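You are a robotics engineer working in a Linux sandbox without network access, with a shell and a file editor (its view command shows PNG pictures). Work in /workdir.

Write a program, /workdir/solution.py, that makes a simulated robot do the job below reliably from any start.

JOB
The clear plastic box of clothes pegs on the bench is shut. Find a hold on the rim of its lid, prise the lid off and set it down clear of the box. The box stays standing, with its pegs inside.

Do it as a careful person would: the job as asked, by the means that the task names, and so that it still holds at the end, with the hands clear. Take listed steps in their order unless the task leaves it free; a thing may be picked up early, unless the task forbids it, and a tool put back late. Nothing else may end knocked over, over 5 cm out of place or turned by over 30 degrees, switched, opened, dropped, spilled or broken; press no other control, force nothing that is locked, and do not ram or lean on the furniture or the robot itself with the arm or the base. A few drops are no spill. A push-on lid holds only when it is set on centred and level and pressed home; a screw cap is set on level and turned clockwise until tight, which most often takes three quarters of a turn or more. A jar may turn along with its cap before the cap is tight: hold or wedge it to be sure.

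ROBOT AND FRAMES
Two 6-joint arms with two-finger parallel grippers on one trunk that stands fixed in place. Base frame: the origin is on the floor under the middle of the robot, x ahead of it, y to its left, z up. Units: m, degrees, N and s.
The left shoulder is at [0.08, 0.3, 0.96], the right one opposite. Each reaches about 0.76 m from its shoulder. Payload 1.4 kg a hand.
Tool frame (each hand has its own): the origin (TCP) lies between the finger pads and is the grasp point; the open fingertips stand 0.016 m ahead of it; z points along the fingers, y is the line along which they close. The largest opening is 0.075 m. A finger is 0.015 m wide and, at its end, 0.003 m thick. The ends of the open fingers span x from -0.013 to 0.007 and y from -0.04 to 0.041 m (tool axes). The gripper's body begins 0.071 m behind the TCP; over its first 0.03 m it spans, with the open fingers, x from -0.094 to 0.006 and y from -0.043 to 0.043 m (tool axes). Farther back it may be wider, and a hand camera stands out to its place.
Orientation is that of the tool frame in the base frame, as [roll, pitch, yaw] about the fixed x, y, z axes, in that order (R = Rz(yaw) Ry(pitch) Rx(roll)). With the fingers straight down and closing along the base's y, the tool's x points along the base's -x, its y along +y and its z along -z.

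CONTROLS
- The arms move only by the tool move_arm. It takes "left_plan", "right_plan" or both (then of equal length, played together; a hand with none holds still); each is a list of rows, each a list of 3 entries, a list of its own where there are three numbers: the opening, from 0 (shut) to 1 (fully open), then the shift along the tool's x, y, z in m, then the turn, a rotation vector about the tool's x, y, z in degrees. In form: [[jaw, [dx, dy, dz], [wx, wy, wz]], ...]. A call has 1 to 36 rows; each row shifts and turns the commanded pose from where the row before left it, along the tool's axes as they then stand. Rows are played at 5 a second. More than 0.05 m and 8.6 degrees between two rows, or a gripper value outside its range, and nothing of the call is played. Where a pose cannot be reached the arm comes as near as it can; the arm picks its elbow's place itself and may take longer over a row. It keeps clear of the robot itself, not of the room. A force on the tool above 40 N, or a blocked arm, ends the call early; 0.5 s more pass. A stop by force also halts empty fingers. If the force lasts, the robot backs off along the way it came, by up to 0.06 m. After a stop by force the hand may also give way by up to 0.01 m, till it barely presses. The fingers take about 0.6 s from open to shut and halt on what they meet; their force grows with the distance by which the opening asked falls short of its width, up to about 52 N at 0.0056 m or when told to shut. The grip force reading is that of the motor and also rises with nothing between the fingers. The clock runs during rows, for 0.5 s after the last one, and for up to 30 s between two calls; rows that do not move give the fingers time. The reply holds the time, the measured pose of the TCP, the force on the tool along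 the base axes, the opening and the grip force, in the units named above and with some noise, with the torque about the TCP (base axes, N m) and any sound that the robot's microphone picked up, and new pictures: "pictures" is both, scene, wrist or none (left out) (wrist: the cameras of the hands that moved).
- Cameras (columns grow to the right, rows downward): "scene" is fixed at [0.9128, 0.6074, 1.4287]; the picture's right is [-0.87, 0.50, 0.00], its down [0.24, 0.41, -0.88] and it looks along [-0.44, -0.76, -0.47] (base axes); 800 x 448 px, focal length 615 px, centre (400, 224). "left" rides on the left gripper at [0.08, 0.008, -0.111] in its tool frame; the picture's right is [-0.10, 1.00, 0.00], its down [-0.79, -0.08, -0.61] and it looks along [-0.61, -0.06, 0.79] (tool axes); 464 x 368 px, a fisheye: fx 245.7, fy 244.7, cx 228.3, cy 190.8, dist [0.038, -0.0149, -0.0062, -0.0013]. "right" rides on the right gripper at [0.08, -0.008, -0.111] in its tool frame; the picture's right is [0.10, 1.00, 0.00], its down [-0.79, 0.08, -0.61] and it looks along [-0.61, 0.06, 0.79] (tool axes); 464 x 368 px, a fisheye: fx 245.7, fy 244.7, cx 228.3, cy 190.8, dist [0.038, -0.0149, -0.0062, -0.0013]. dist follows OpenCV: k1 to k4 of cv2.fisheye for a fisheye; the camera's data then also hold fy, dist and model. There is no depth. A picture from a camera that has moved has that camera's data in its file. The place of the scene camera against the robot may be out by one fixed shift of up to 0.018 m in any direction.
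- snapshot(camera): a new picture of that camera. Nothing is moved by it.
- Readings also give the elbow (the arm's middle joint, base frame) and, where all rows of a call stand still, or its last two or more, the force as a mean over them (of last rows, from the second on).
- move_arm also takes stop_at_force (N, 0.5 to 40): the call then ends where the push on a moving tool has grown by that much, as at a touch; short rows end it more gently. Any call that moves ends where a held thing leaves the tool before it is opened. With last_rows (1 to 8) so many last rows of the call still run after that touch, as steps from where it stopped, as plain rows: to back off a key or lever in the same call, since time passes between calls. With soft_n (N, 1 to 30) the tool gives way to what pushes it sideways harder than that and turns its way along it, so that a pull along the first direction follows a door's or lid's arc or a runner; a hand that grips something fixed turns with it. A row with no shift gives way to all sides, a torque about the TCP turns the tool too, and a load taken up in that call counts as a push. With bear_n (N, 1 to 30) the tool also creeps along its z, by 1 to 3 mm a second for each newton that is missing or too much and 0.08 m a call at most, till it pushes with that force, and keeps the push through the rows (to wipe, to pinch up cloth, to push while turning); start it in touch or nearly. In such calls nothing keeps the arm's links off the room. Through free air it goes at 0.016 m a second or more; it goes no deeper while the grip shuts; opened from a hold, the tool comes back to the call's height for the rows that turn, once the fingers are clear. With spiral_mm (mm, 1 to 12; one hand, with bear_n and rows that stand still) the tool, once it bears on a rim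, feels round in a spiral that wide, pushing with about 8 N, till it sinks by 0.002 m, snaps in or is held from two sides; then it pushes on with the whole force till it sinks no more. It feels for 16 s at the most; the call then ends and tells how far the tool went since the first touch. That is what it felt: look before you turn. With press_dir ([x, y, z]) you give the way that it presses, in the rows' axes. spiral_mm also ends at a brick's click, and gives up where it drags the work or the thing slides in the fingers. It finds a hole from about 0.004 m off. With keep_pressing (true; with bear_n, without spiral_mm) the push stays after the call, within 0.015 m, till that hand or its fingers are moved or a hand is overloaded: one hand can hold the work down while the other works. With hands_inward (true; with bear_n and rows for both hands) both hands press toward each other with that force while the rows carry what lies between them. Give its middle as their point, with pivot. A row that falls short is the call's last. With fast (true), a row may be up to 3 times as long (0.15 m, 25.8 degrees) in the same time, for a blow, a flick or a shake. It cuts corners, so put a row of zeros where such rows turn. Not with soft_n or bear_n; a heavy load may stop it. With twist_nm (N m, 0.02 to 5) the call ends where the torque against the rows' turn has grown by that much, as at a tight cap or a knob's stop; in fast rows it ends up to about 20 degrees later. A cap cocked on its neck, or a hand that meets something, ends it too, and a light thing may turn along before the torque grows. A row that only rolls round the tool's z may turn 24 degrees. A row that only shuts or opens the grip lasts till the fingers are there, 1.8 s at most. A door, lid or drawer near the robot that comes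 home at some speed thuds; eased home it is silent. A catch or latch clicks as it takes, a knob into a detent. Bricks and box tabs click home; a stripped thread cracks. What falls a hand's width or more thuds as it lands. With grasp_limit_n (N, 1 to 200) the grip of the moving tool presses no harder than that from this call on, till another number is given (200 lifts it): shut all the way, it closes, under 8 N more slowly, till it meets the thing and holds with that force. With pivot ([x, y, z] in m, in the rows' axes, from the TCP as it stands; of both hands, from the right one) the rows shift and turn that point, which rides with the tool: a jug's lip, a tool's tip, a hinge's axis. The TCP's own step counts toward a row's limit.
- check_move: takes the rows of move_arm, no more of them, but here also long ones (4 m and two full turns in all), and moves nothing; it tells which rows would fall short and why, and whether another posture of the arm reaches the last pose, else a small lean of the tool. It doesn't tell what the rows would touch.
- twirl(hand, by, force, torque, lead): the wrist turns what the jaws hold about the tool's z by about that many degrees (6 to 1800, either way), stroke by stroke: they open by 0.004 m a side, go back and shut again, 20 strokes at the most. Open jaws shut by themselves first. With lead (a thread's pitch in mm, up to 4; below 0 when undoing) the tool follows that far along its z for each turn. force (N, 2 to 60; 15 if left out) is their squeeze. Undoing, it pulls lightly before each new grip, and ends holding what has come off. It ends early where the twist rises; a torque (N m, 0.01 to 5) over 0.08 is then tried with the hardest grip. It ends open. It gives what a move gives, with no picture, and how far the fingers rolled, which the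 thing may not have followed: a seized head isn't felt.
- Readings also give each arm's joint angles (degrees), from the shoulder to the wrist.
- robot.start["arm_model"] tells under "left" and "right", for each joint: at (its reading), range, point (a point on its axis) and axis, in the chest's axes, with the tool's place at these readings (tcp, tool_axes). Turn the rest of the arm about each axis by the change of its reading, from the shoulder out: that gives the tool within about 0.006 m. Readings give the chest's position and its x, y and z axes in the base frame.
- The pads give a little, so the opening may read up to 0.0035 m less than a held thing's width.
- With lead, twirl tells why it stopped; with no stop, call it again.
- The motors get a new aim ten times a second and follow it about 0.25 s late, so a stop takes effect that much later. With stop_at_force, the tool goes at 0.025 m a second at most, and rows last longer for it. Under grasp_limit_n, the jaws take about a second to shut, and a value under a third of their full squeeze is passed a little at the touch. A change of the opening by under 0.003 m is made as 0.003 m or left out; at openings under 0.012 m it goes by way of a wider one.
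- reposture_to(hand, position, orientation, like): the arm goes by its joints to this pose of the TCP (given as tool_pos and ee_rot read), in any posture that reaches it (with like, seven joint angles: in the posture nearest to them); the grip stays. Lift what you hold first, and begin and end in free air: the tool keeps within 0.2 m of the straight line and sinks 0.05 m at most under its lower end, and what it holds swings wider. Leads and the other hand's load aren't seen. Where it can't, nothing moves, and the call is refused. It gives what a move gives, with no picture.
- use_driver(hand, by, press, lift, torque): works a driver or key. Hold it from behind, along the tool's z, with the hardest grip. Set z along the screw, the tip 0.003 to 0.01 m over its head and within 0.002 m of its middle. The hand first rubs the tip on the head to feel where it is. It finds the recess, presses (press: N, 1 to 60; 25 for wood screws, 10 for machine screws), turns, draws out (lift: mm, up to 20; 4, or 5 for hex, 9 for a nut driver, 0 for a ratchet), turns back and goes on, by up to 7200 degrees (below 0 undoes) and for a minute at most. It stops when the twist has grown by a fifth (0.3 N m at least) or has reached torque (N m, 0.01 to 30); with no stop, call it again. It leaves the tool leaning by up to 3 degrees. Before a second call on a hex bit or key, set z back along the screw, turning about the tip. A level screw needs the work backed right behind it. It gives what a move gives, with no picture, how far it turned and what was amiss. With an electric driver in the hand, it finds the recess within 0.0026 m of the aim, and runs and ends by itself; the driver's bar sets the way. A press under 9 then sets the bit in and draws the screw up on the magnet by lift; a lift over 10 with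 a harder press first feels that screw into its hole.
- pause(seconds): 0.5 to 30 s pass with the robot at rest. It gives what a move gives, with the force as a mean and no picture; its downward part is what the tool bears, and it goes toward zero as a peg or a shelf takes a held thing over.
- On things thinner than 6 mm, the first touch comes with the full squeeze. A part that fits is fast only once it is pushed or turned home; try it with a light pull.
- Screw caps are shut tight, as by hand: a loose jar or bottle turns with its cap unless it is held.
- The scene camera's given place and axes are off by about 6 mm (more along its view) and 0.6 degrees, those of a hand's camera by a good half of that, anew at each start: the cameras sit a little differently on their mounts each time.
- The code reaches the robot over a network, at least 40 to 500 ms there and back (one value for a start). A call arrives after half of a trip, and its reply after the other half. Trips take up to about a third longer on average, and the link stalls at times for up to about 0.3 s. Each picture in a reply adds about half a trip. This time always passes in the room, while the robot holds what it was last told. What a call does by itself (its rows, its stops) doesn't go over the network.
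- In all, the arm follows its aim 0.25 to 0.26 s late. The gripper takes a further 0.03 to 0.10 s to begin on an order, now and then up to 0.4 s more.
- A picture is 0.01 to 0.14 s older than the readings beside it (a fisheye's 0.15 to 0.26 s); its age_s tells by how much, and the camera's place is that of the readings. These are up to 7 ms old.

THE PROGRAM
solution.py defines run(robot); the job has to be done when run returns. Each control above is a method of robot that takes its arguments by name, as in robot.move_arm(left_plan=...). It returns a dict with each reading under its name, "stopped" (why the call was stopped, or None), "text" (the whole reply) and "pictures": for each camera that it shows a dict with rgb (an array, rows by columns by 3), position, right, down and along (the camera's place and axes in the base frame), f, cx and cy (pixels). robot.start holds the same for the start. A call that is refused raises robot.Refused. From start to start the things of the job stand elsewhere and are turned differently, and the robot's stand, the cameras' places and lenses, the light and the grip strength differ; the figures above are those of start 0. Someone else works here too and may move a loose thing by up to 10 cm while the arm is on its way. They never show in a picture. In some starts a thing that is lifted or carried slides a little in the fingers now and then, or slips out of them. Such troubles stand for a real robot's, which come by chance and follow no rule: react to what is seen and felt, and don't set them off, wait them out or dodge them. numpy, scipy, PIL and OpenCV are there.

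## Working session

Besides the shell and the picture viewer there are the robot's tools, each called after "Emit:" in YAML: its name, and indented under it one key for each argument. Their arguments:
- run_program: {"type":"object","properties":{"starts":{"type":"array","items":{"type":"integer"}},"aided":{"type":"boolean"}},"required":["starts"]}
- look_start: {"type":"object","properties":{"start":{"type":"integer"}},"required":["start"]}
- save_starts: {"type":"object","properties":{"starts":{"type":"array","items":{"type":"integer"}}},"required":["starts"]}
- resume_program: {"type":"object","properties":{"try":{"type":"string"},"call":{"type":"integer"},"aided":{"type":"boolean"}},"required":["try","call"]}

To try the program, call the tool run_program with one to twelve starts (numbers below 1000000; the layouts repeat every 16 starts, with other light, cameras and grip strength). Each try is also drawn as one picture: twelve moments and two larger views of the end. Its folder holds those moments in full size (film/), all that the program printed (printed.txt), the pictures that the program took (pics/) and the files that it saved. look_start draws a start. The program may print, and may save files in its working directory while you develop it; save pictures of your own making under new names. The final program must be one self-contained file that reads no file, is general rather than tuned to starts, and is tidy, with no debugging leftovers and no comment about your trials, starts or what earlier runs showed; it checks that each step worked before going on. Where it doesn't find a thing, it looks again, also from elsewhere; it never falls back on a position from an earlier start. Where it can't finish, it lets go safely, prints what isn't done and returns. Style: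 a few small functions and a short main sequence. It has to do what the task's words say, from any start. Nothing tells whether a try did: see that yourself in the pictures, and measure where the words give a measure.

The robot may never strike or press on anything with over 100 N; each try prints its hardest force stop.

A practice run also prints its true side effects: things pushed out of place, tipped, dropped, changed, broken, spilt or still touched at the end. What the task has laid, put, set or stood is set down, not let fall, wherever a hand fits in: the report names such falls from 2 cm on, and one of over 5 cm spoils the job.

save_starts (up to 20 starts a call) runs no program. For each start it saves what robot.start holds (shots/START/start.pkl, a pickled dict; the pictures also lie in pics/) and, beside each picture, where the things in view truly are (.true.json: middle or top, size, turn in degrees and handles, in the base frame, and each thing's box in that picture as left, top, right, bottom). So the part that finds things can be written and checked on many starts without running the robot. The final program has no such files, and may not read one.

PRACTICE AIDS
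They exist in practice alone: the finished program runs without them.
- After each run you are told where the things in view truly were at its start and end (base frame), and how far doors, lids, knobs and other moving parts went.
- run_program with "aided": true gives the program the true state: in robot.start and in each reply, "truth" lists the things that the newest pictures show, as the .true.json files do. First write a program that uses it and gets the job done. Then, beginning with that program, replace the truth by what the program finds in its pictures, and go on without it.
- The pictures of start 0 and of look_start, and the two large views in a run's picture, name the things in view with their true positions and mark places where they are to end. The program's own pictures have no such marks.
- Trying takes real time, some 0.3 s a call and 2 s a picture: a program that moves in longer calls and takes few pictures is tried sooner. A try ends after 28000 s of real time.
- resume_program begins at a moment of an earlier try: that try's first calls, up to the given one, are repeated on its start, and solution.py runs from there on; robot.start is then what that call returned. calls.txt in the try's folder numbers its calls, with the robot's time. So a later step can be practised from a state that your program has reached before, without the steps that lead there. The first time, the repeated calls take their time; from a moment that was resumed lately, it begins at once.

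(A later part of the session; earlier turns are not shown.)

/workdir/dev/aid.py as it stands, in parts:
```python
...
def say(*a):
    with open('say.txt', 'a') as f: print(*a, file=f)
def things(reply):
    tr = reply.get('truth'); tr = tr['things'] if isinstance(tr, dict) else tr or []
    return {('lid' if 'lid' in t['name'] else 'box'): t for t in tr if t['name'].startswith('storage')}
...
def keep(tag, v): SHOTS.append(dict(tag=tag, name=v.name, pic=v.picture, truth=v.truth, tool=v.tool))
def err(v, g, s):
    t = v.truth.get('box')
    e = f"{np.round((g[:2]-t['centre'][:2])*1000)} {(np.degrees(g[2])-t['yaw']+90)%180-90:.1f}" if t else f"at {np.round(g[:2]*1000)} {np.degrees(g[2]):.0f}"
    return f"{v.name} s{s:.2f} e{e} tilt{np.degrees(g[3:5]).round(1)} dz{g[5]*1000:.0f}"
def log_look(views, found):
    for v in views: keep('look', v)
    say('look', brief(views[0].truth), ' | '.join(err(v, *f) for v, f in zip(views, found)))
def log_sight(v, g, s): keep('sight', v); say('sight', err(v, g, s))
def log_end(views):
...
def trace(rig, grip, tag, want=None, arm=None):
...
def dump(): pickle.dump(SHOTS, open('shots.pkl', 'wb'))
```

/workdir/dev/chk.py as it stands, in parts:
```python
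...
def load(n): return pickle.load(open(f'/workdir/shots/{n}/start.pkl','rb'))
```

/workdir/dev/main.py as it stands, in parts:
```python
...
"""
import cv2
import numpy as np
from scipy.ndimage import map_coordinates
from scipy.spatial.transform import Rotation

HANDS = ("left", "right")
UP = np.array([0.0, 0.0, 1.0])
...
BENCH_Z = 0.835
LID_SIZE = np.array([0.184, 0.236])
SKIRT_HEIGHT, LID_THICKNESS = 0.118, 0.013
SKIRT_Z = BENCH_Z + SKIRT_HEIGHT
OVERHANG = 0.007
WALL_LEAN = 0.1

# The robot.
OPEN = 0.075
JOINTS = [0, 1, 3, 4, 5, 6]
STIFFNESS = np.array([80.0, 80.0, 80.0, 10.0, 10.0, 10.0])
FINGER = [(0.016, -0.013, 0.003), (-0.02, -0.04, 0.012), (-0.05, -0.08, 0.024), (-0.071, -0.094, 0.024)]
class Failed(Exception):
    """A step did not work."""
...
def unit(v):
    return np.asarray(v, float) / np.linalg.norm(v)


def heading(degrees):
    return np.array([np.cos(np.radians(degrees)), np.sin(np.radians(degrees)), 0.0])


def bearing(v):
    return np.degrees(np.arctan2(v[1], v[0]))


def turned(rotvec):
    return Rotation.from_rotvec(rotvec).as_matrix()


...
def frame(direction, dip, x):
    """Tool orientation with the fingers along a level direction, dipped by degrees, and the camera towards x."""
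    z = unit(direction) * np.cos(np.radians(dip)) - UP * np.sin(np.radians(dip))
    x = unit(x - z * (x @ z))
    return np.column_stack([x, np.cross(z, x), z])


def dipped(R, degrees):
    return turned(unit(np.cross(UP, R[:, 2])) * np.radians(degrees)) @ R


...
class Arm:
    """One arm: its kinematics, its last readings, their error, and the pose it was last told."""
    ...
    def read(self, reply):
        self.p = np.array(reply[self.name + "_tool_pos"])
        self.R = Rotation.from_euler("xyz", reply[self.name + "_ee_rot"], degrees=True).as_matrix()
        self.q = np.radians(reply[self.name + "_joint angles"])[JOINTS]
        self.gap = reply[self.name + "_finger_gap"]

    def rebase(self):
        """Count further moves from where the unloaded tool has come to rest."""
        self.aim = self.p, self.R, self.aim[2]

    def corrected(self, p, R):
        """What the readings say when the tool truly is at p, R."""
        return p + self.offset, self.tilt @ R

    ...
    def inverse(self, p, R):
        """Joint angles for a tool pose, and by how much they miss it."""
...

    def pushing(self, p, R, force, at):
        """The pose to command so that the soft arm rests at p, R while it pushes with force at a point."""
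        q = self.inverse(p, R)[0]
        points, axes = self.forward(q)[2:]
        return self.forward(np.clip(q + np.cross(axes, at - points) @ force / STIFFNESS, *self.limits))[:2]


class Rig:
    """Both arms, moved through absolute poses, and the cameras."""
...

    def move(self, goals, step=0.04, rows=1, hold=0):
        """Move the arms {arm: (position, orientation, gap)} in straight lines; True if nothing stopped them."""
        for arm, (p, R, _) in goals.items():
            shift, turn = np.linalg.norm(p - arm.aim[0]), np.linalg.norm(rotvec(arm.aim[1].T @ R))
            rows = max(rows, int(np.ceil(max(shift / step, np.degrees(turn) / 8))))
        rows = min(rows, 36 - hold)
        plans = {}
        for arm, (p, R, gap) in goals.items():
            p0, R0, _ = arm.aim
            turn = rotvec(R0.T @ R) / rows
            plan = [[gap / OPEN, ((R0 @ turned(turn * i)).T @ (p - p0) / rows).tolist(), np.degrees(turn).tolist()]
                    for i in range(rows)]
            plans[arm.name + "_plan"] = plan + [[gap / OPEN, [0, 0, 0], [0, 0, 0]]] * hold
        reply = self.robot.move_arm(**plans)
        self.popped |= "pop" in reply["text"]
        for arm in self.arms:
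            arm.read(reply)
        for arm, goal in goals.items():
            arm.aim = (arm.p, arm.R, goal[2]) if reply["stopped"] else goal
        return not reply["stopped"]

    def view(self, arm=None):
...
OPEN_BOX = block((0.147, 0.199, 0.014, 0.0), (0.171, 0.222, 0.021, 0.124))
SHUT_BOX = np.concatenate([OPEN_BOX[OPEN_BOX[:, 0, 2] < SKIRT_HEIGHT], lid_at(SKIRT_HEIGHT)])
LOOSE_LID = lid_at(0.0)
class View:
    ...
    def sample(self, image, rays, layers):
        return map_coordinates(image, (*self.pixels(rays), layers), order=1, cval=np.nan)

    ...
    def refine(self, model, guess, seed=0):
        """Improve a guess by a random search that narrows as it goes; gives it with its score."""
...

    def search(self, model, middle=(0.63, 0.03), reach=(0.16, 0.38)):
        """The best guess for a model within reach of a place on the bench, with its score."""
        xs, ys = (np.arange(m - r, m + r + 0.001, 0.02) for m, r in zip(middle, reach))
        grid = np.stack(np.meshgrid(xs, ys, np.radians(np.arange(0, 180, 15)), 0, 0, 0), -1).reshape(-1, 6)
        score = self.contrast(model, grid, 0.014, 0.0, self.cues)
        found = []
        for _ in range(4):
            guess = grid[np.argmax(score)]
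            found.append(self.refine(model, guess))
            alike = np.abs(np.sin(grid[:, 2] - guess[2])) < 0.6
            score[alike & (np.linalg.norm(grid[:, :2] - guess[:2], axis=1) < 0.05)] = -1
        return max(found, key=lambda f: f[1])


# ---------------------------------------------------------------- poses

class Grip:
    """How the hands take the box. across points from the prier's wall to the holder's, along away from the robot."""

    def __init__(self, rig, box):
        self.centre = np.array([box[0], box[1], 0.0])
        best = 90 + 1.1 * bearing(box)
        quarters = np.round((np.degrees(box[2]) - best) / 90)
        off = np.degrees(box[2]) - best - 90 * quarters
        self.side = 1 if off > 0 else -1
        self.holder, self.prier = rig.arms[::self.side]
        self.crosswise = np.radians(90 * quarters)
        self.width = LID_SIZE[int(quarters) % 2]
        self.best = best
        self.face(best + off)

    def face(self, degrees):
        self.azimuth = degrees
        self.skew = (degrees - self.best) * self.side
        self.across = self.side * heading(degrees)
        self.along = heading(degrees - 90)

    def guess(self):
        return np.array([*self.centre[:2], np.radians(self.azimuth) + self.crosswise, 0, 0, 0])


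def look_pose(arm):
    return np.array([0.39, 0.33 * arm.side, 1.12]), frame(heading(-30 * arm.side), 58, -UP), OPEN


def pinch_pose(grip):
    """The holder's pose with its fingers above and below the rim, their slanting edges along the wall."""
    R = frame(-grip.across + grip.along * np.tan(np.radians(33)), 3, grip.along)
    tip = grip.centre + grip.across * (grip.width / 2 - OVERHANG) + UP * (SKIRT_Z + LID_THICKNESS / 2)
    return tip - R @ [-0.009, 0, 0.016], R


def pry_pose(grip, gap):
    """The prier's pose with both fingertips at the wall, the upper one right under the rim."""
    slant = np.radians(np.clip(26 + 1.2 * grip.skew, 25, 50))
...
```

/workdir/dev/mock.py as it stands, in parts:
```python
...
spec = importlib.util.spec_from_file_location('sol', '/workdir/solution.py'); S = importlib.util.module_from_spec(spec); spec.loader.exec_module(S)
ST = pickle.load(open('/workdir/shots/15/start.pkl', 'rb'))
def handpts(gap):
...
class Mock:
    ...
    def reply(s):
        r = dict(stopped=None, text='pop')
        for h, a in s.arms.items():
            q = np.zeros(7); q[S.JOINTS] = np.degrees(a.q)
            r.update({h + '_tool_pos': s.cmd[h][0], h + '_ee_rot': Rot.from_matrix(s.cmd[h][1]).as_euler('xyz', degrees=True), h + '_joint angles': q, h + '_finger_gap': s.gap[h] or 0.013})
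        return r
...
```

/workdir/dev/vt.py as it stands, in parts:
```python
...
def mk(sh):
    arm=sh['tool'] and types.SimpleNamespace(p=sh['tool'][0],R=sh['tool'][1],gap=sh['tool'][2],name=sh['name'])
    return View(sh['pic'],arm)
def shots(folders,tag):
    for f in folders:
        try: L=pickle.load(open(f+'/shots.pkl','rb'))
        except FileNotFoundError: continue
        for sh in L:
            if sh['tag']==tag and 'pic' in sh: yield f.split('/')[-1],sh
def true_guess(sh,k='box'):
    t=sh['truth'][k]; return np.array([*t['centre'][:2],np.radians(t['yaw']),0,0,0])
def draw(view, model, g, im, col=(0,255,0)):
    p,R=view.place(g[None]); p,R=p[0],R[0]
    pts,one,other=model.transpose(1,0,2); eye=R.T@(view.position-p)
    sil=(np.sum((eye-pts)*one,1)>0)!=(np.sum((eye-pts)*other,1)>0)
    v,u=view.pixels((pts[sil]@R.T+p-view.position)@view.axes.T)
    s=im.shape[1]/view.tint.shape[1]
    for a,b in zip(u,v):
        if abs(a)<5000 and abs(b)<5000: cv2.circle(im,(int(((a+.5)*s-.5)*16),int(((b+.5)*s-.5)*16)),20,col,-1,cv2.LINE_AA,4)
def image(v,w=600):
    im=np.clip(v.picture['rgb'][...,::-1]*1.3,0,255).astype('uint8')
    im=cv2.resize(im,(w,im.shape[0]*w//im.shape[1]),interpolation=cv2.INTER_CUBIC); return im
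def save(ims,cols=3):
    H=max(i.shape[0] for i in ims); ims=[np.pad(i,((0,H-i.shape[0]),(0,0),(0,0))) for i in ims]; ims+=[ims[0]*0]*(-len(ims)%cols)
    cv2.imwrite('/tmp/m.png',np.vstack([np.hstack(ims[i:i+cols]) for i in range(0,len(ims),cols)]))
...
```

View /tmp/m.png

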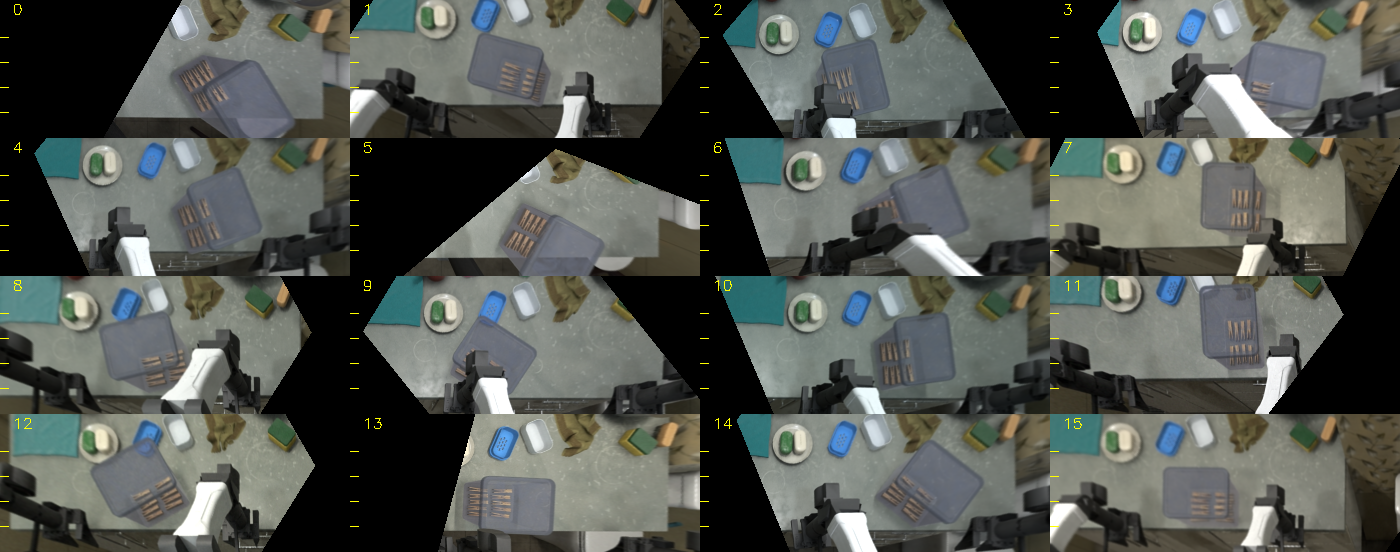

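```bash
cd /workdir; cat > dev/t7.py <<'E'
from vt import *
ims=[]
for f,sh in shots(sorted(glob.glob('runs/027*')),'lifted'):
    v=mk(sh); g0=true_guess(sh)
    g,s=max((v.refine(OPEN_BOX,g0,k) for k in range(3)),key=lambda r:r[1])
    print(f,sh['name'],round(s,2),np.round((g[:2]-g0[:2])*1000),np.degrees(g[2:5]-g0[2:5]).round(1),round(g[5]*1000), sh['truth'].get('lid',{}).get('centre'))
    im=image(v,460); draw(v,OPEN_BOX,g,im); ims.append(im)
save(ims,3)
for f,sh in shots(sorted(glob.glob('runs/027*')),'end'):
    v=mk(sh); out=f'{f} {sh["name"]}'
    for k,M in (('box',OPEN_BOX),('lid',LOOSE_LID)):
        if k not in sh['truth']: out+=f' | no {k}'; continue
        g0=true_guess(sh,k); t=time.time()
        g,s=v.search(M,g0[:2]+.02,(.06,.06))
        out+=f' | {k} {s:.2f} {np.round((g[:2]-g0[:2])*1000)} {(np.degrees(g[2]-g0[2])+90)%180-90:.0f}'
        g1=g0.copy()
        if k=='box': out+=f' shut {v.refine(SHUT_BOX,g)[1]:.2f}'
    print(out, round(time.time()-t,1))
E
python3 dev/t7.py
```

```text
027_start0 left 0.6 [20. -2.] [-2.   0.8  5.2] -10 [0.605, -0.062, 1.006]
027_start12 left 0.68 [-9.  2.] [ 1.3 -1.4 -2.5] 20 [0.59, 0.047, 1.015]
027_start13 right 0.67 [ -5. -19.] [ 1.2  2.3 -0.8] 6 [0.598, 0.139, 1.017]
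027_start2 left 0.67 [-1.  5.] [-1.2 -4.3  4.1] -11 [0.59, 0.142, 1.022]
027_start9 left 0.65 [-3.  3.] [-1.3 -3.2 -0.4] -6 [0.575, 0.178, 1.02]
027_start0 scene | box 0.83 [14. -8.] 0 shut 0.62 | lid 0.62 [  9. -12.] -1 0.3
027_start0 left | box 0.74 [2. 6.] 3 shut 0.63 | lid 0.85 [14. -5.] 0 0.4
027_start0 right | box 0.64 [13. 23.] 2 shut 0.51 | lid 0.71 [-19.  19.] 1 0.4
027_start12 scene | box 0.32 [ 24. 108.] -59 shut 0.28 | lid 0.81 [ 1. 16.] 1 0.3
027_start12 left | box 0.74 [-11.  -1.] 3 shut 0.57 | lid 0.90 [-13.  15.] 1 0.4
027_start12 right | box 0.61 [14. -7.] -2 shut 0.50 | lid 0.62 [-87. -16.] -49 0.4
027_start13 scene | box 0.76 [4. 1.] -0 shut 0.58 | no lid 0.6
027_start13 left | box 0.78 [ -1. -10.] -3 shut 0.63 | no lid 0.7
027_start13 right | box 0.69 [ -4. -10.] 1 shut 0.56 | no lid 0.7
027_start2 scene | box 0.56 [-16.  13.] -1 shut 0.41 | lid 0.69 [-12.   2.] -0 0.3
027_start2 left | box 0.66 [18.  5.] 5 shut 0.53 | lid 0.84 [ 5. 15.] 4 0.4
027_start2 right | box 0.62 [10.  6.] 1 shut 0.49 | lid 0.57 [-9.  9.] 0 0.4
027_start9 scene | box 0.30 [29. 22.] -72 shut 0.25 | lid 0.72 [ -8. -13.] -0 0.3
027_start9 left | box 0.81 [-3. 11.] 2 shut 0.68 | lid 0.83 [6. 7.] 2 0.4
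027_start9 right | box 0.72 [  2. -15.] -2 shut 0.64 | lid 0.61 [-49. 235.] 32 0.4
```

View /tmp/m.png

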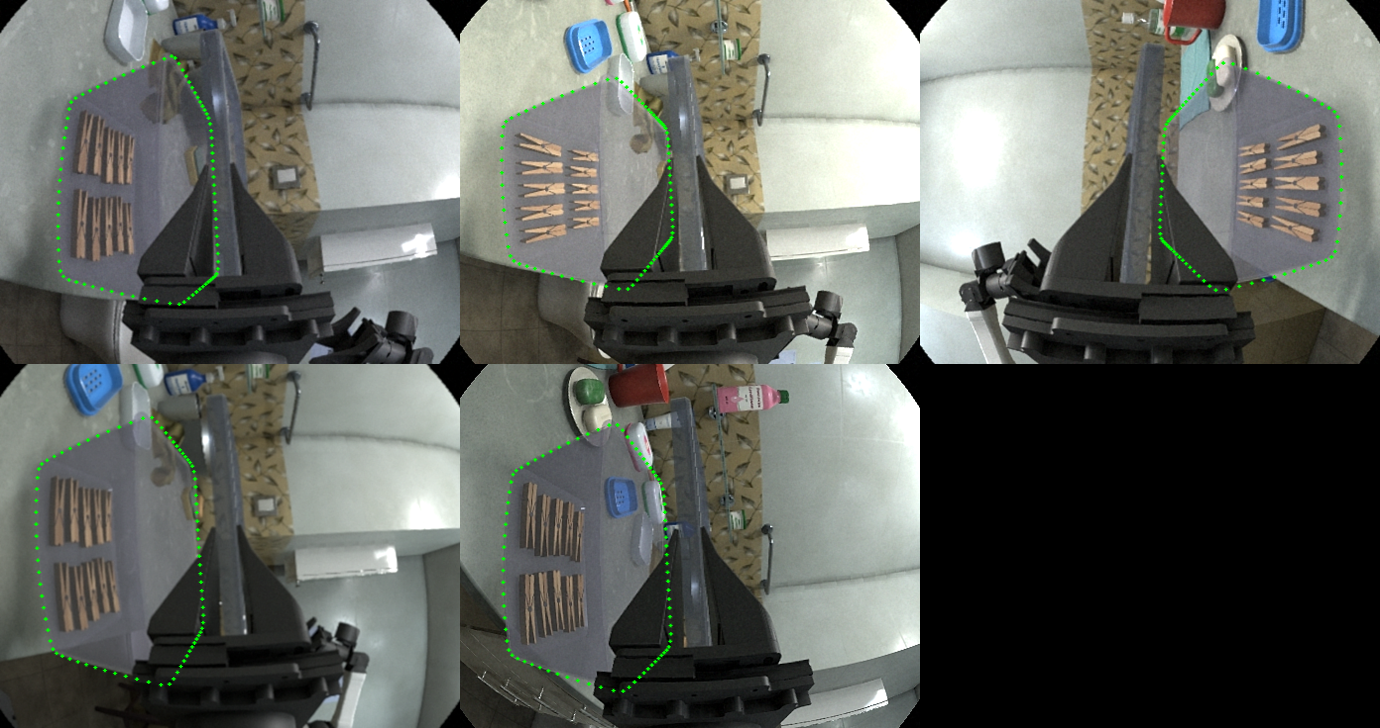

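```bash
cd /workdir; grep -h -i "short" runs/*/say.txt | grep -v "^short" | cut -c1-260 | tail -4; cat > dev/t8.py <<'E'
from vt import *
rng=np.random.default_rng(1)
for f,sh in shots(sorted(glob.glob('runs/027*'))+['runs/026_start4'],'sight'):
    v=mk(sh); g0=true_guess(sh)
    gb,sb=max((v.refine(SHUT_BOX,g0,k) for k in range(3)),key=lambda r:r[1])
    out=[]
    for d in (.03,.05,.07,.1,.1):
        g1=g0.copy(); g1[:2]+=d*heading(rng.uniform(0,360))[:2]; g1[2]+=rng.uniform(-.3,.3)
        g,s=max((v.refine(SHUT_BOX,g1,k) for k in range(3)),key=lambda r:r[1])
        t=time.time(); g2,s2=v.search(SHUT_BOX,g1[:2],(.1,.1)); t=time.time()-t
        out.append(f"{s:.2f}/{np.linalg.norm(g[:2]-gb[:2])*1000:.0f} {s2:.2f}/{np.linalg.norm(g2[:2]-gb[:2])*1000:.0f}")
    print(f[4:],sh['name'][0],f'{sb:.2f} dz{gb[5]*1000:.0f} e{np.linalg.norm(gb[:2]-g0[:2])*1000:.0f}',' | '.join(out),round(t,1))
for f,sh in shots(sorted(glob.glob('runs/027*')),'look'):
    v=mk(sh); g,s=v.search(SHUT_BOX); print(f[4:],sh['name'],round(s,2),'open',round(v.refine(OPEN_BOX,g)[1],2),end='; ')
E
python3 dev/t8.py
```

```text
start0 l 0.78 dz-17 e19 0.78/0 0.78/0 | 0.50/45 0.78/0 | 0.47/45 0.78/0 | 0.47/125 0.79/0 | 0.45/91 0.77/0 0.7
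start0 r 0.71 dz-11 e4 0.70/1 0.65/25 | 0.71/1 0.71/1 | 0.49/64 0.71/1 | 0.56/101 0.63/108 | 0.55/132 0.71/0 0.7
start12 l 0.85 dz11 e8 0.86/0 0.86/0 | 0.85/0 0.55/42 | 0.86/0 0.86/0 | 0.46/120 0.86/0 | 0.54/83 0.51/35 0.8
start12 r 0.64 dz3 e5 0.64/1 0.64/1 | 0.63/2 0.64/1 | 0.64/2 0.64/1 | 0.53/72 0.64/1 | 0.65/2 0.64/0 0.7
start13 r 0.87 dz7 e11 0.87/0 0.87/0 | 0.87/0 0.87/0 | 0.86/0 0.87/0 | 0.42/92 0.87/1 | 0.68/114 0.87/1 0.7
start13 l 0.71 dz-11 e13 0.71/0 0.71/1 | 0.71/0 0.70/4 | 0.51/38 0.64/199 | 0.53/137 0.68/304 | 0.53/137 0.65/200 0.7
start2 l 0.83 dz-18 e7 0.82/0 0.83/0 | 0.84/0 0.83/0 | 0.47/76 0.83/0 | 0.50/91 0.83/0 | 0.47/108 0.83/0 0.7
start2 r 0.62 dz-1 e15 0.64/4 0.61/1 | 0.63/4 0.61/1 | 0.62/4 0.59/1 | 0.56/107 0.63/4 | 0.52/86 0.59/0 0.7
start9 l 0.82 dz-8 e2 0.82/0 0.81/0 | 0.83/0 0.82/0 | 0.49/92 0.82/0 | 0.52/119 0.81/0 | 0.50/65 0.81/0 0.8
start9 r 0.71 dz-1 e2 0.70/1 0.71/0 | 0.72/0 0.71/0 | 0.55/140 0.71/0 | 0.61/96 0.71/0 | 0.48/176 0.71/0 0.7
start4 l 0.77 dz-9 e9 0.78/0 0.77/0 | 0.78/0 0.77/0 | 0.53/94 0.77/0 | 0.51/100 0.77/0 | 0.48/63 0.76/0 0.7
start4 r 0.70 dz-10 e3 0.71/0 0.69/0 | 0.70/0 0.69/0 | 0.68/1 0.69/0 | 0.48/132 0.70/0 | 0.67/0 0.69/0 0.7
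start0 scene 0.82 open 0.87; start0 left 0.76 open 0.78; start0 right 0.78 open 0.75; start12 scene 0.44 open 0.46; start12 left 0.76 open 0.78; start12 right 0.68 open 0.69; start13 scene 0.89 open 0.85; start13 left 0.85 open 0.83; start13 right 0.7 open 0.67; start2 scene 0.58 open 0.63; start2 left 0.76 open 0.7; start2 right 0.67 open 0.67; start9 scene 0.29 open 0.31; start9 left 0.82 open 0.79; start9 right 0.77 open 0.75; 
```

```bash
cd /workdir; cp dev/main.py dev/main_027.py; python3 - <<'E'
s=open('dev/main.py').read()
head=s[:s.index('# ---------------------------------------------------------------- poses')]

head=head.replace('''    def move(self, goals, step=0.04, rows=1, hold=0):
        """Move the arms {arm: (position, orientation, gap)} in straight lines; True if nothing stopped them."""
''','''    def move(self, goals, step=0.04, rows=1, hold=0, may_stop=False):
        """Move the arms {arm: (position, orientation, gap)} in straight lines; True if nothing stopped them."""
''').replace('''        return not reply["stopped"]
''','''        if reply["stopped"] and not may_stop:
            raise Failed(f"a move was stopped ({reply['stopped']})")
        return not reply["stopped"]
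''').replace('''OPEN = 0.075
''','''OPEN = 0.075
PRYING_REACH = 0.665
''').replace('''    def pushing(self, p, R, force, at):''','''    def reaches(self, p, R):
        """Whether the tool can take a pose with the wrist well away from its singular postures."""
        q, miss = self.inverse(p, R)
        return miss < 0.001 and np.sin(q[4]) > 0.35

    def pushing(self, p, R, force, at):''').replace('''    def search(self, model, middle''','''    def fit(self, model, guess):
        return max((self.refine(model, guess, seed) for seed in range(3)), key=lambda f: f[1])

    def search(self, model, middle''').rstrip()+'''

    def clutter(self, places, guess):
        """How unlike the bare bench (0 to 1) each place (x, y) looks, with the camera's errors as in the guess."""
        points = np.c_[places, np.full(len(places), BENCH_Z + guess[5])]
        rays = (points - self.position) @ (self.axes @ turned([*guess[3:5], 0])).T
        colour = np.column_stack([self.sample(self.colour, rays, np.full(len(rays), layer)) for layer in range(3)])
        colour -= np.nanmedian(colour, axis=0)
        light = colour.mean(axis=1)
        hue = np.linalg.norm(colour - light[:, None], axis=1)
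        return np.nan_to_num(np.clip(np.maximum(hue / 0.06, np.abs(light) / 0.2) - 1, 0, 1), nan=0.3)


'''
tail='''# ---------------------------------------------------------------- poses

def best_azimuth(centre):
    """The line across the box along which the two arms push best against each other."""
    return 90 + 1.1 * bearing(centre)


@dataclass
class Grip:
    """How the hands take the box. across points from the prier's wall to the holder's, along away from the robot."""

    holder: Arm
    prier: Arm
    centre: np.ndarray
    azimuth: float
    crosswise: int

    @property
    def across(self):
        return self.holder.side * heading(self.azimuth)

    @property
    def along(self):
        return heading(self.azimuth - 90)

    @property
    def skew(self):
        return (self.azimuth - best_azimuth(self.centre)) * self.holder.side

    @property
    def width(self):
        return LID_SIZE[self.crosswise]

    def guess(self):
        return np.array([*self.centre[:2], np.radians(self.azimuth + 90 * self.crosswise), 0, 0, 0])


def choose_grip(rig, box):
    """The holder takes the side wall that faces the robot more."""
    quarters = round((np.degrees(box[2]) - best_azimuth(box)) / 90)
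    azimuth = np.degrees(box[2]) - 90 * quarters
    holder, prier = rig.arms if azimuth > best_azimuth(box) else rig.arms[::-1]
    return Grip(holder, prier, np.array([*box[:2], 0.0]), azimuth, quarters % 2)


def prying_place(grip):
    """The box slid and turned no more than the prier needs."""
    shoulder = grip.prier.points[0]
    x = np.clip(0.63, grip.centre[0] - 0.04, grip.centre[0])
    room = np.sqrt(max(PRYING_REACH ** 2 - (x - shoulder[0]) ** 2, 0.06))
    slid = replace(grip, centre=np.array([x, np.clip(grip.centre[1], shoulder[1] - room, shoulder[1] + room), 0.0]))
    return replace(slid, azimuth=grip.azimuth + (np.clip(slid.skew, 0, 7) - slid.skew) * grip.holder.side)


def footprint(guess, margin=0.0):
    """Places (x, y) that fill the outline of the lid where a guess has it."""
    grid = np.stack(np.meshgrid(*(np.linspace(-1, 1, 15),) * 2), -1).reshape(-1, 2) * (LID_SIZE / 2 + margin)
    return guess[:2] + grid @ turned(UP * guess[2])[:2, :2].T


def clearance(one, other):
    return cdist(footprint(one), footprint(other)).min()


def free_spots(grip, view, guess):
    """Places for the lid on the holder's side, clear of the box, the barest first."""
    side = grip.holder.side
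    spots = [replace(grip, centre=np.array([x, grip.centre[1] + side * y, 0.0]), azimuth=90 + side * turn)
             for x in np.arange(0.54, 0.73, 0.015) for y in (0.26, 0.29, 0.32, 0.35) for turn in range(0, 91, 15)]
    spots = [spot for spot in spots if clearance(spot.guess(), grip.guess()) > 0.06]
    places = np.array([[footprint(spot.guess(), margin) for margin in (0.005, 0.035)] for spot in spots])
    clutter = view.clutter(places.reshape(-1, 2), guess).reshape(len(spots), -1).mean(axis=1)
    effort = [0.1 * abs(spot.centre[1] - grip.centre[1]) + 0.0001 * abs(spot.azimuth - grip.azimuth) for spot in spots]
    return [spots[i] for i in np.argsort(clutter + effort)]


def look_pose(arm, again=False):
    if again:
        return np.array([0.37, 0.2 * arm.side, 1.17]), frame(heading(-12 * arm.side), 62, -UP), OPEN
    return np.array([0.39, 0.33 * arm.side, 1.12]), frame(heading(-30 * arm.side), 58, -UP), OPEN


def pinch_pose(grip):
    """The holder's pose with its fingers above and below the rim, their slanting edges along the wall."""
    R = frame(-grip.across + grip.along * np.tan(np.radians(33)), 3, grip.along)
    tip = grip.centre + grip.across * (grip.width / 2 - OVERHANG) + UP * (SKIRT_Z + LID_THICKNESS / 2)
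    return tip - R @ [-0.009, 0, 0.016], R


def laying_poses(spot):
    """The holder's poses with the lid over a spot, with its far edge on the bench, and for letting go."""
    p, R = pinch_pose(spot)
    low = np.array([p[0], p[1], BENCH_Z + 0.042])
    return (p + UP * LIFT, R), (low, dipped(R, 13)), (low + UP * 0.003, dipped(R, 20))


def pry_pose(grip, gap):
    """The prier's pose with both fingertips at the wall, the upper one right under the rim."""
    slant = np.radians(np.clip(26 + 1.2 * grip.skew, 25, 50))
    R = frame(grip.across + grip.along * np.tan(slant), 0, grip.across + UP * WALL_LEAN)
    tip = grip.centre - grip.across * (grip.width / 2 - OVERHANG) - grip.along * 0.02 + UP * (SKIRT_Z - 0.004)
    return tip - R @ fingertip(R, gap, 1), R


def fingertip(R, gap, upper):
    """The corner of the prier's upper (1) or lower (-1) fingertip that meets the wall, in the tool's frame."""
    return np.array([0.005, upper * np.sign(R[2, 1]) * gap / 2, 0.016])


def upper_tip(arm):
    return arm.p + arm.R @ fingertip(arm.R, arm.gap, 1)


def hover_pose(p, R, outward):
    """A pose short of a working pose, from which the hand's camera sees the box."""
    return p - R[:, 2] * 0.04 + outward * 0.04 + UP * 0.045, dipped(R, 11), OPEN


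# ---------------------------------------------------------------- steps

def find_box(rig, model):
    """Look until two cameras agree on the box; gives it, and each camera's view with its own guess."""
    for again in (False, True):
        rig.move({arm: look_pose(arm, again) for arm in rig.arms}, hold=1)
        views = [rig.view(arm) for arm in (None, *rig.arms)]
        found = [view.search(model) for view in views]
        log_look(views, found)
        for box, score in sorted(found, key=lambda f: -f[1]):
            agree = [np.linalg.norm(g[:2] - box[:2]) < 0.05 and abs(np.sin(g[2] - box[2])) < 0.2 for g, _ in found]
            if score > 0.6 and sum(agree) > 1:
                return box, {view.arm: (view, g if same else box * [1, 1, 1, 0, 0, 0])
                             for view, (g, _), same in zip(views, found, agree)}
    raise Failed("the box is not to be seen")


def sight(rig, arm, grip, least):
    """Measure the box from close by, and with it the error of the arm's readings."""
    view = rig.view(arm)
    guess, score = view.fit(SHUT_BOX, grip.guess())
    log_sight(view, guess, score)
    if score < least or np.linalg.norm(guess[:2] - grip.centre[:2]) > 0.05:
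        raise Failed("the box is not where it was")
    arm.tilt = turned([*guess[3:5], 0])
    lever = arm.p + arm.R[:, 2] * 0.05 - view.position
    arm.offset = arm.tilt @ lever - lever + UP * guess[5]
    arm.rebase()
    return replace(grip, centre=np.array([*guess[:2], 0.0]), azimuth=np.degrees(guess[2]) - 90 * grip.crosswise)


def check_hold(arm):
    if not 0.009 < arm.gap < 0.017:
        raise Failed("no hold on the rim")


def pinch_rim(rig, grip):
    """Take the lid's rim between the holder's fingers; gives the grip as measured from close by."""
    arm = grip.holder
    rig.move({arm: hover_pose(*pinch_pose(grip), grip.across)}, hold=2)
    grip = sight(rig, arm, grip, 0.64)
    p, R = arm.corrected(*pinch_pose(grip))
    p = p - UP * 0.005
    rig.move({arm: (p + grip.across * 0.025, R, 0.045)}, step=0.02, hold=1)
    trace(rig, grip, "short", p + grip.across * 0.025)
    arm.rebase()
    rig.move({arm: (p - grip.across * 0.009, R, 0.045)}, step=0.01)
    rig.move({arm: (p - grip.across * 0.013, R, 0.0)}, rows=5)
    trace(rig, grip, "pinched", p)
    check_hold(arm)
    rig.move({arm: (p + UP * 0.003, R, 0.0)}, step=0.008)
    return grip


def slide_box(rig, grip, to, down=0.0):
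    """Slide and turn the box on the bench by its lid, bearing down on it a little."""
    arm = grip.holder
    p, R, _ = arm.aim
    middle, angle = grip.centre + arm.offset, to.azimuth - grip.azimuth
    for part in np.linspace(0, 1, int(abs(angle) / 20) + 2)[1:]:
        turn = turned(UP * np.radians(angle * part))
        rig.move({arm: (middle + turn @ (p - middle) + (to.centre - grip.centre) * part - UP * down, turn @ R, 0.0)}, step=0.008)
    trace(rig, grip, f"slid {angle:.0f} {np.round((to.centre - grip.centre)[:2] * 1000)} w{grip.width} {arm.name}")
    check_hold(arm)


def squeeze(rig, grip, rest, push, lift, gap, low):
    """The prier pushes on the wall, as if at low under its upper fingertip, and lifts; the holder bears against it."""
    holder, prier = grip.holder, grip.prier
    (hp, hR), (tip, R) = rest[holder], rest[prier]
    if push:
        tip = tip + grip.across * np.clip((upper_tip(prier) - tip) @ grip.across, -0.03, 0.03)
    force = grip.across * push + UP * lift
    goals = {prier: (*prier.pushing(tip - R @ fingertip(R, gap, 1), R, prier.tilt @ force, tip - UP * low), gap),
             holder: (*holder.pushing(hp, hR, holder.tilt @ -force, hp + hR @ [-0.025, 0, 0]), 0.0)}
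    ok = rig.move(goals, step=0.012, rows=3, hold=1, may_stop=True)
    trace(rig, grip, f"N{push:.0f} U{lift:.0f} g{gap * 1000:.0f}")
    return ok


def hook_rim(rig, grip, gap):
    """Set the prier's fingertips on the wall and slide them up to the rim; gives where both hands rest."""
    holder, prier = grip.holder, grip.prier
    p, R = prier.corrected(*pry_pose(grip, gap))
    below = UP * 0.011
    rig.move({prier: (p - below - grip.across * 0.025, R, gap)}, step=0.02, hold=1)
    trace(rig, grip, "short", p - below - grip.across * 0.025, prier)
    prier.rebase()
    rig.move({prier: (p - below, R, gap)}, step=0.012)
    tip = p + R @ fingertip(R, gap, 1)
    rest = {holder: holder.aim[:2], prier: (tip - below, R)}
    squeeze(rig, grip, rest, 7, 0, gap, gap / 2)
    rest[prier] = tip + UP * 0.006, R
    for lift in (5, 7, 9):
        squeeze(rig, grip, rest, 5, lift, gap, gap / 2)
        if upper_tip(prier)[2] > tip[2] + 0.002:
            break
    return rest


def prise(rig, grip):
    """Spread the prier's jaws under the rim, harder and harder, until the lid is heard to pop."""
    prier = grip.prier
    for _ in range(2):
        rig.move({prier: hover_pose(*pry_pose(grip, HOOK_GAP), -grip.across)}, hold=2)
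        grip = sight(rig, prier, grip, 0.52)
        rest = hook_rim(rig, grip, HOOK_GAP)
        for push, gap in ((13, 0.0645), (19, 0.068), (26, 0.0715), (33, OPEN)):
            if not squeeze(rig, grip, rest, push, push * OPEN / grip.width + 3, gap, gap + 0.015) or rig.popped:
                break
        squeeze(rig, grip, rest, 0, 0, gap, 0)
        rig.move({prier: hover_pose(*prier.corrected(*pry_pose(grip, OPEN)), -grip.across)}, step=0.02)
        check_hold(grip.holder)
        if rig.popped:
            return rig.move({prier: look_pose(prier)})
    raise Failed("the lid did not pop")


def loosen_lid(rig, grip):
    """Bring the box round to the prier, prise the lid loose, and put the box back as it stood."""
    place = prying_place(grip)
    slide_box(rig, grip, place)
    try:
        prise(rig, place)
    finally:
        slide_box(rig, place, grip, down=0.008)


def lift_lid(rig, grip):
    """Lift the lid and make sure that the box stays behind."""
    arm = grip.holder
    arm.rebase()
    p, R, _ = arm.aim
    rig.move({arm: (p + UP * LIFT, R, 0.0)}, step=0.012)
    trace(rig, grip, "lifted", p + UP * LIFT)
    check_hold(arm)
    view = rig.view(arm)
    guess, score = view.fit(OPEN_BOX, grip.guess())
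    log_sight(view, guess, score, "lifted")
    if guess[5] > arm.offset[2] + 0.035:
        rig.popped = False
        rig.move({arm: (p, R, 0.0)}, step=0.012)
        raise Failed("the box came up with the lid")


def set_down(rig, arm, spot):
    over, low, tipped = (arm.corrected(*pose) for pose in laying_poses(spot))
    rig.move({arm: (*over, 0.0)}, step=0.025)
    check_hold(arm)
    rig.move({arm: (*low, 0.0)}, step=0.015, hold=1)
    trace(rig, spot, f"low {np.round(spot.centre[:2] * 1000)} {spot.azimuth}", low[0])
    rig.move({arm: (*tipped, OPEN)}, rows=5)
    rig.move({arm: (tipped[0] - unit(tipped[1][:, 2] * [1, 1, 0]) * 0.05, tipped[1], OPEN)}, step=0.008)


def let_go(rig):
    """Open both hands and draw them back and up from wherever they are."""
    for arm in rig.arms:
        arm.rebase()
        p, R, _ = arm.aim
        if p[2] < SKIRT_Z + 0.1:
            back = p - unit(R[:, 2] * [1, 1, 0]) * 0.06
            rig.move({arm: (p, R, max(arm.gap, 0.045))}, rows=3, may_stop=True)
            rig.move({arm: (back, R, max(arm.gap, 0.045))}, step=0.012, may_stop=True)
            rig.move({arm: (back * [1, 1, 0] + UP * (SKIRT_Z + 0.1), R, OPEN)}, may_stop=True)


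def lid_is_laid(rig):
    """Whether the box stands on the bench, and the lid lies there clear of it."""
    box, views = find_box(rig, OPEN_BOX)
    for arm in rig.arms:
        lid, score = views[arm][0].search(LOOSE_LID, (0.63, box[1] + 0.3 * arm.side), (0.12, 0.14))
        say("lid", arm.name, round(score, 2), np.round(lid[:2] * 1000), round(clearance(lid, box), 3))
        if score > 0.7 and clearance(lid, box) > 0.02:
            return True
    return False


def take_lid_off(rig):
    box, views = find_box(rig, SHUT_BOX)
    grip = pinch_rim(rig, choose_grip(rig, box))
    arm = grip.holder
    spots = (spot for spot in free_spots(grip, *views[arm]) if all(arm.reaches(*pose) for pose in laying_poses(spot)))
    spot = next(spots, None)
    if not spot:
        raise Failed("no room for the lid")
    if not rig.popped:
        loosen_lid(rig, grip)
    lift_lid(rig, grip)
    set_down(rig, arm, spot)


def run(robot):
    rig = Rig(robot)
    for _ in range(4):
        try:
            take_lid_off(rig)
        except Failed as why:
            say("FAILED", why)
            let_go(rig)
        if rig.popped and lid_is_laid(rig):
            break
    else:
        print("Not done")
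    dump()
'''
head=head.replace('''import cv2
import numpy as np
from scipy.ndimage import map_coordinates
''','''from dataclasses import dataclass, replace

import cv2
import numpy as np
from scipy.ndimage import map_coordinates
from scipy.spatial.distance import cdist
''').replace('''WALL_LEAN = 0.1
''','''WALL_LEAN = 0.1
LIFT = 0.075
''').replace("PRYING_REACH = 0.665\n","HOOK_GAP = 0.059\nPRYING_REACH = 0.665\n")
open('dev/main.py','w').write(head+tail)
a=open('dev/aid.py').read()
a=a.replace("def log_sight(v, g, s): keep('sight', v); say('sight', err(v, g, s))","def log_sight(v, g, s, tag='sight'): keep(tag, v); say(tag, err(v, g, s))")
open('dev/aid.py','w').write(a)
E
cat > dev/t9.py <<'E'
from vt import *
import main
ST=pickle.load(open('/workdir/shots/15/start.pkl','rb'))
rig=types.SimpleNamespace(arms=[Arm(h,ST) for h in HANDS])
ims=[]
for f in sys.argv[1:]:
    L=[sh for _,sh in shots([f],'look')][:3]
    tr=[s['truth']['box'] for s in L if 'box' in s['truth']][0]
    for sh in L[1:]:
        v=mk(sh); g,s=v.search(SHUT_BOX)
        grip=choose_grip(rig,np.array([*tr['centre'][:2],np.radians(tr['yaw'])]))
        arm=rig.arms[sh['name']=='right']
        if grip.holder is not arm: grip=replace(grip,holder=arm,prier=grip.holder,azimuth=grip.azimuth+90*arm.side,crosswise=1-grip.crosswise)
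        arm.q=arm.inverse(*look_pose(arm)[:2])[0]
        t=time.time(); sp=free_spots(grip,v,g)
        for i,spot in enumerate(sp):
            if all(arm.reaches(*p) for p in laying_poses(spot)): break
        print(f[-8:],arm.name,i,spot.centre[:2].round(3),spot.azimuth,spot.width,np.degrees(arm.inverse(*laying_poses(spot)[1])[0]).round(),round(time.time()-t,1))
        xs=np.arange(0.92,0.4,-.004); ys=np.arange(0.7,-0.7,-.004)
        ys=ys[(ys-g[1])*arm.side>-0.12][::1][:200] if arm.side<0 else ys[(ys-g[1])>-0.12][-200:]
        P=np.stack(np.meshgrid(xs,ys,BENCH_Z+g[5],indexing='ij'),-1).reshape(-1,3)
        rays=(P-v.position)@turned([*g[3:5],0]).T@v.axes.T
        C=np.stack([v.sample(v.colour,rays,np.full(len(P),k)) for k in range(3)],-1).reshape(len(xs),len(ys),3)
        im=np.nan_to_num(np.clip((np.exp(C)-12)*1.3,0,255))[...,::-1].astype('uint8').copy()
        ref=np.concatenate([footprint(s.guess()) for s in sp])
        cl=v.clutter(np.r_[P[:,:2],ref,ref],g)[:len(P)].reshape(len(xs),len(ys))
        im2=np.repeat((cl*255).astype('uint8')[...,None],3,2).copy()
        c=footprint(spot.guess())[[0,14,224,210]]
        for k in (im,im2): cv2.polylines(k,[np.c_[(ys[0]-c[:,1])/.004,(0.92-c[:,0])/.004].astype(np.int32)],True,(0,255,255),1)
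        o=np.vstack([im,im2]); ims.append(np.pad(o,((0,0),(0,204-o.shape[1]),(0,0))))
save(ims,6)
E
python3 dev/t9.py runs/027* runs/026_start4
```

```text
7_start0 left 0 [0.615 0.248] 180 0.184 [ 27.  38. 123. -40. 147. -66.] 0.1
7_start0 right 0 [ 0.66  -0.392] 0 0.236 [  5.  37. 130. -57. 127. -80.] 0.1
_start12 left 13 [0.63  0.401] 135 0.236 [ -30.   36.  130.  -55.   50. -106.] 0.2
_start12 right 0 [ 0.675 -0.269] 30 0.184 [  5.  38. 129. -61.  98. -90.] 0.2
_start13 left 0 [0.63  0.468] 180 0.184 [ -7.  37. 131. -60. 115. -84.] 0.1
_start13 right 4 [ 0.645 -0.172] 75 0.236 [ -10.   41.  117.  -43.   41. -111.] 0.1
7_start2 left 12 [0.63  0.439] 180 0.236 [ -2.  34. 138. -64. 119. -83.] 0.2
7_start2 right 3 [ 0.675 -0.111] 15 0.184 [ 34.  48. 103. -36. 139. -72.] 0.1
7_start9 left 0 [0.63 0.51] 165 0.184 [-24.  38. 131. -62.  85. -93.] 0.1
7_start9 right 0 [ 0.66 -0.16] 75 0.236 [  -8.   43.  113.  -42.   43. -110.] 0.1
6_start4 left 0 [0.615 0.231] 180 0.184 [ 30.  39. 120. -37. 149. -64.] 0.1
6_start4 right 0 [ 0.645 -0.379] 0 0.236 [  8.  35. 133. -58. 129. -79.] 0.2
```

View /tmp/m.png

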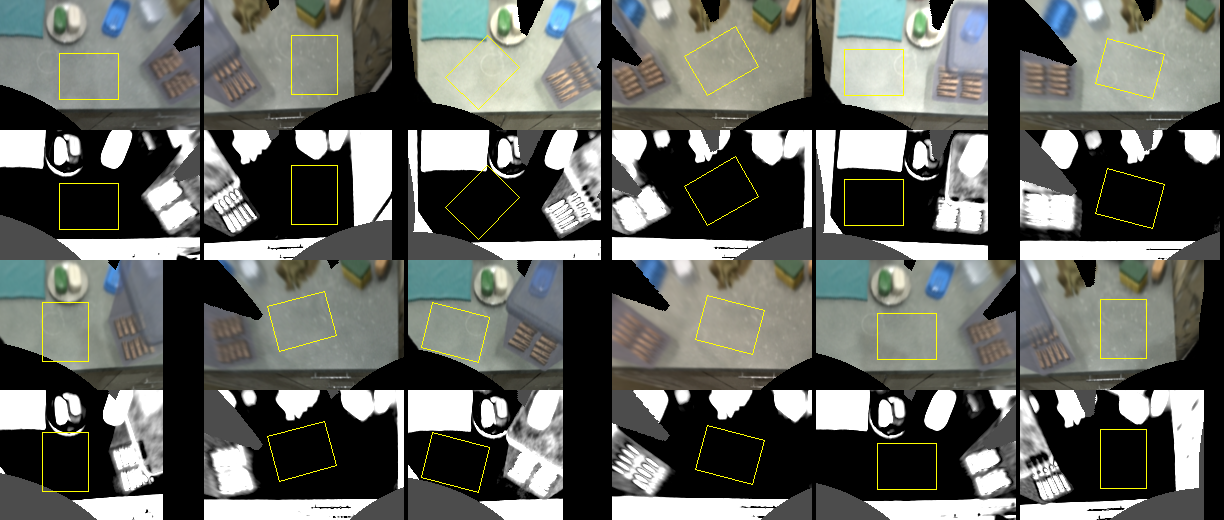

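```bash
cd /workdir; python3 - <<'E'
s=open('dev/main.py').read()
a=s.index("    def clutter(self, places, guess):"); b=s.index("# ---------------------------------------------------------------- poses")
s=s[:a]+'''    def room(self, places, guess):
        """How far each place (x, y) is from anything but bare bench, with the camera's errors as in the guess."""
        cell, corner = 0.005, places.min(axis=0) - 0.03
        shape = ((places.max(axis=0) + 0.03 - corner) / cell).astype(int)
        points = np.c_[corner + np.indices(shape).reshape(2, -1).T * cell, np.full(shape.prod(), BENCH_Z + guess[5])]
        rays = (points - self.position) @ (self.axes @ turned([*guess[3:5], 0])).T
        colour = np.column_stack([self.sample(self.colour, rays, np.full(len(rays), layer)) for layer in range(3)])
        cells = tuple(((places - corner) / cell).round().astype(int).T)
        colour -= np.nanmedian(colour.reshape(*shape, 3)[cells], axis=0)
        light = colour.mean(axis=1)
        bare = (np.abs(light) < 0.3) & (np.linalg.norm(colour - light[:, None], axis=1) < 0.08)
        return distance_transform_edt(bare.reshape(shape), cell)[cells]


'''+s[b:]
s=s.replace("from scipy.ndimage import map_coordinates","from scipy.ndimage import distance_transform_edt, map_coordinates")
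s=s.replace('''def footprint(guess, margin=0.0):''','''def footprint(guess):''').replace("(LID_SIZE / 2 + margin)","LID_SIZE / 2")
s=s.replace('''    places = np.array([[footprint(spot.guess(), margin) for margin in (0.005, 0.035)] for spot in spots])
    clutter = view.clutter(places.reshape(-1, 2), guess).reshape(len(spots), -1).mean(axis=1)
    effort = [0.1 * abs(spot.centre[1] - grip.centre[1]) + 0.0001 * abs(spot.azimuth - grip.azimuth) for spot in spots]
    return [spots[i] for i in np.argsort(clutter + effort)]''','''    places = np.array([footprint(spot.guess()) for spot in spots])
    crowding = np.exp(-view.room(places.reshape(-1, 2), guess) / 0.015).reshape(len(spots), -1)
    # Near the bench's front edge the lid may stand out a little; behind, it would rest on other things.
    crowding *= np.where(places[..., 0] < places[..., 0].mean(axis=1, keepdims=True), 0.2, 1.0)
    effort = [0.03 * abs(spot.centre[1] - grip.centre[1]) + 0.00003 * abs(spot.azimuth - grip.azimuth) for spot in spots]
    return [spots[i] for i in np.argsort(crowding.mean(axis=1) + effort)]''')
open('dev/main.py','w').write(s)
t=open('dev/t9.py').read()
t=t.replace("cl=v.clutter(np.r_[P[:,:2],ref,ref],g)[:len(P)]","cl=np.exp(-v.room(np.r_[P[:,:2],ref,ref],g)/.015)[:len(P)]")
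open('dev/t9.py','w').write(t)
E
python3 dev/t9.py runs/027* runs/026_start4
```

```text
7_start0 left 0 [0.6   0.248] 180 0.184 [ 29.  36. 126. -41. 148. -65.] 0.1
7_start0 right 0 [ 0.66  -0.332] 30 0.236 [ -7.  35. 138. -67.  86. -93.] 0.1
_start12 left 11 [0.6   0.401] 150 0.236 [-23.  31. 148. -72.  71. -98.] 0.1
_start12 right 0 [ 0.645 -0.269] 15 0.184 [ 16.  37. 131. -59. 122. -82.] 0.1
_start13 left 0 [0.615 0.468] 180 0.184 [ -7.  35. 135. -63. 115. -84.] 0.1
_start13 right 3 [ 0.63  -0.172] 75 0.236 [ -10.   40.  121.  -45.   40. -112.] 0.1
7_start2 left 11 [0.6   0.439] 180 0.236 [ -3.  31. 146. -68. 119. -83.] 0.1
7_start2 right 0 [ 0.645 -0.141] 30 0.184 [ 25.  38. 127. -58. 117. -83.] 0.1
7_start9 left 0 [0.63 0.51] 165 0.184 [-24.  38. 131. -62.  85. -93.] 0.1
7_start9 right 2 [ 0.645 -0.16 ] 75 0.236 [  -8.   41.  117.  -45.   42. -110.] 0.1
6_start4 left 0 [0.6   0.231] 180 0.184 [ 31.  37. 123. -37. 150. -63.] 0.1
6_start4 right 0 [ 0.645 -0.349] 30 0.236 [-11.  34. 141. -68.  82. -94.] 0.1
```

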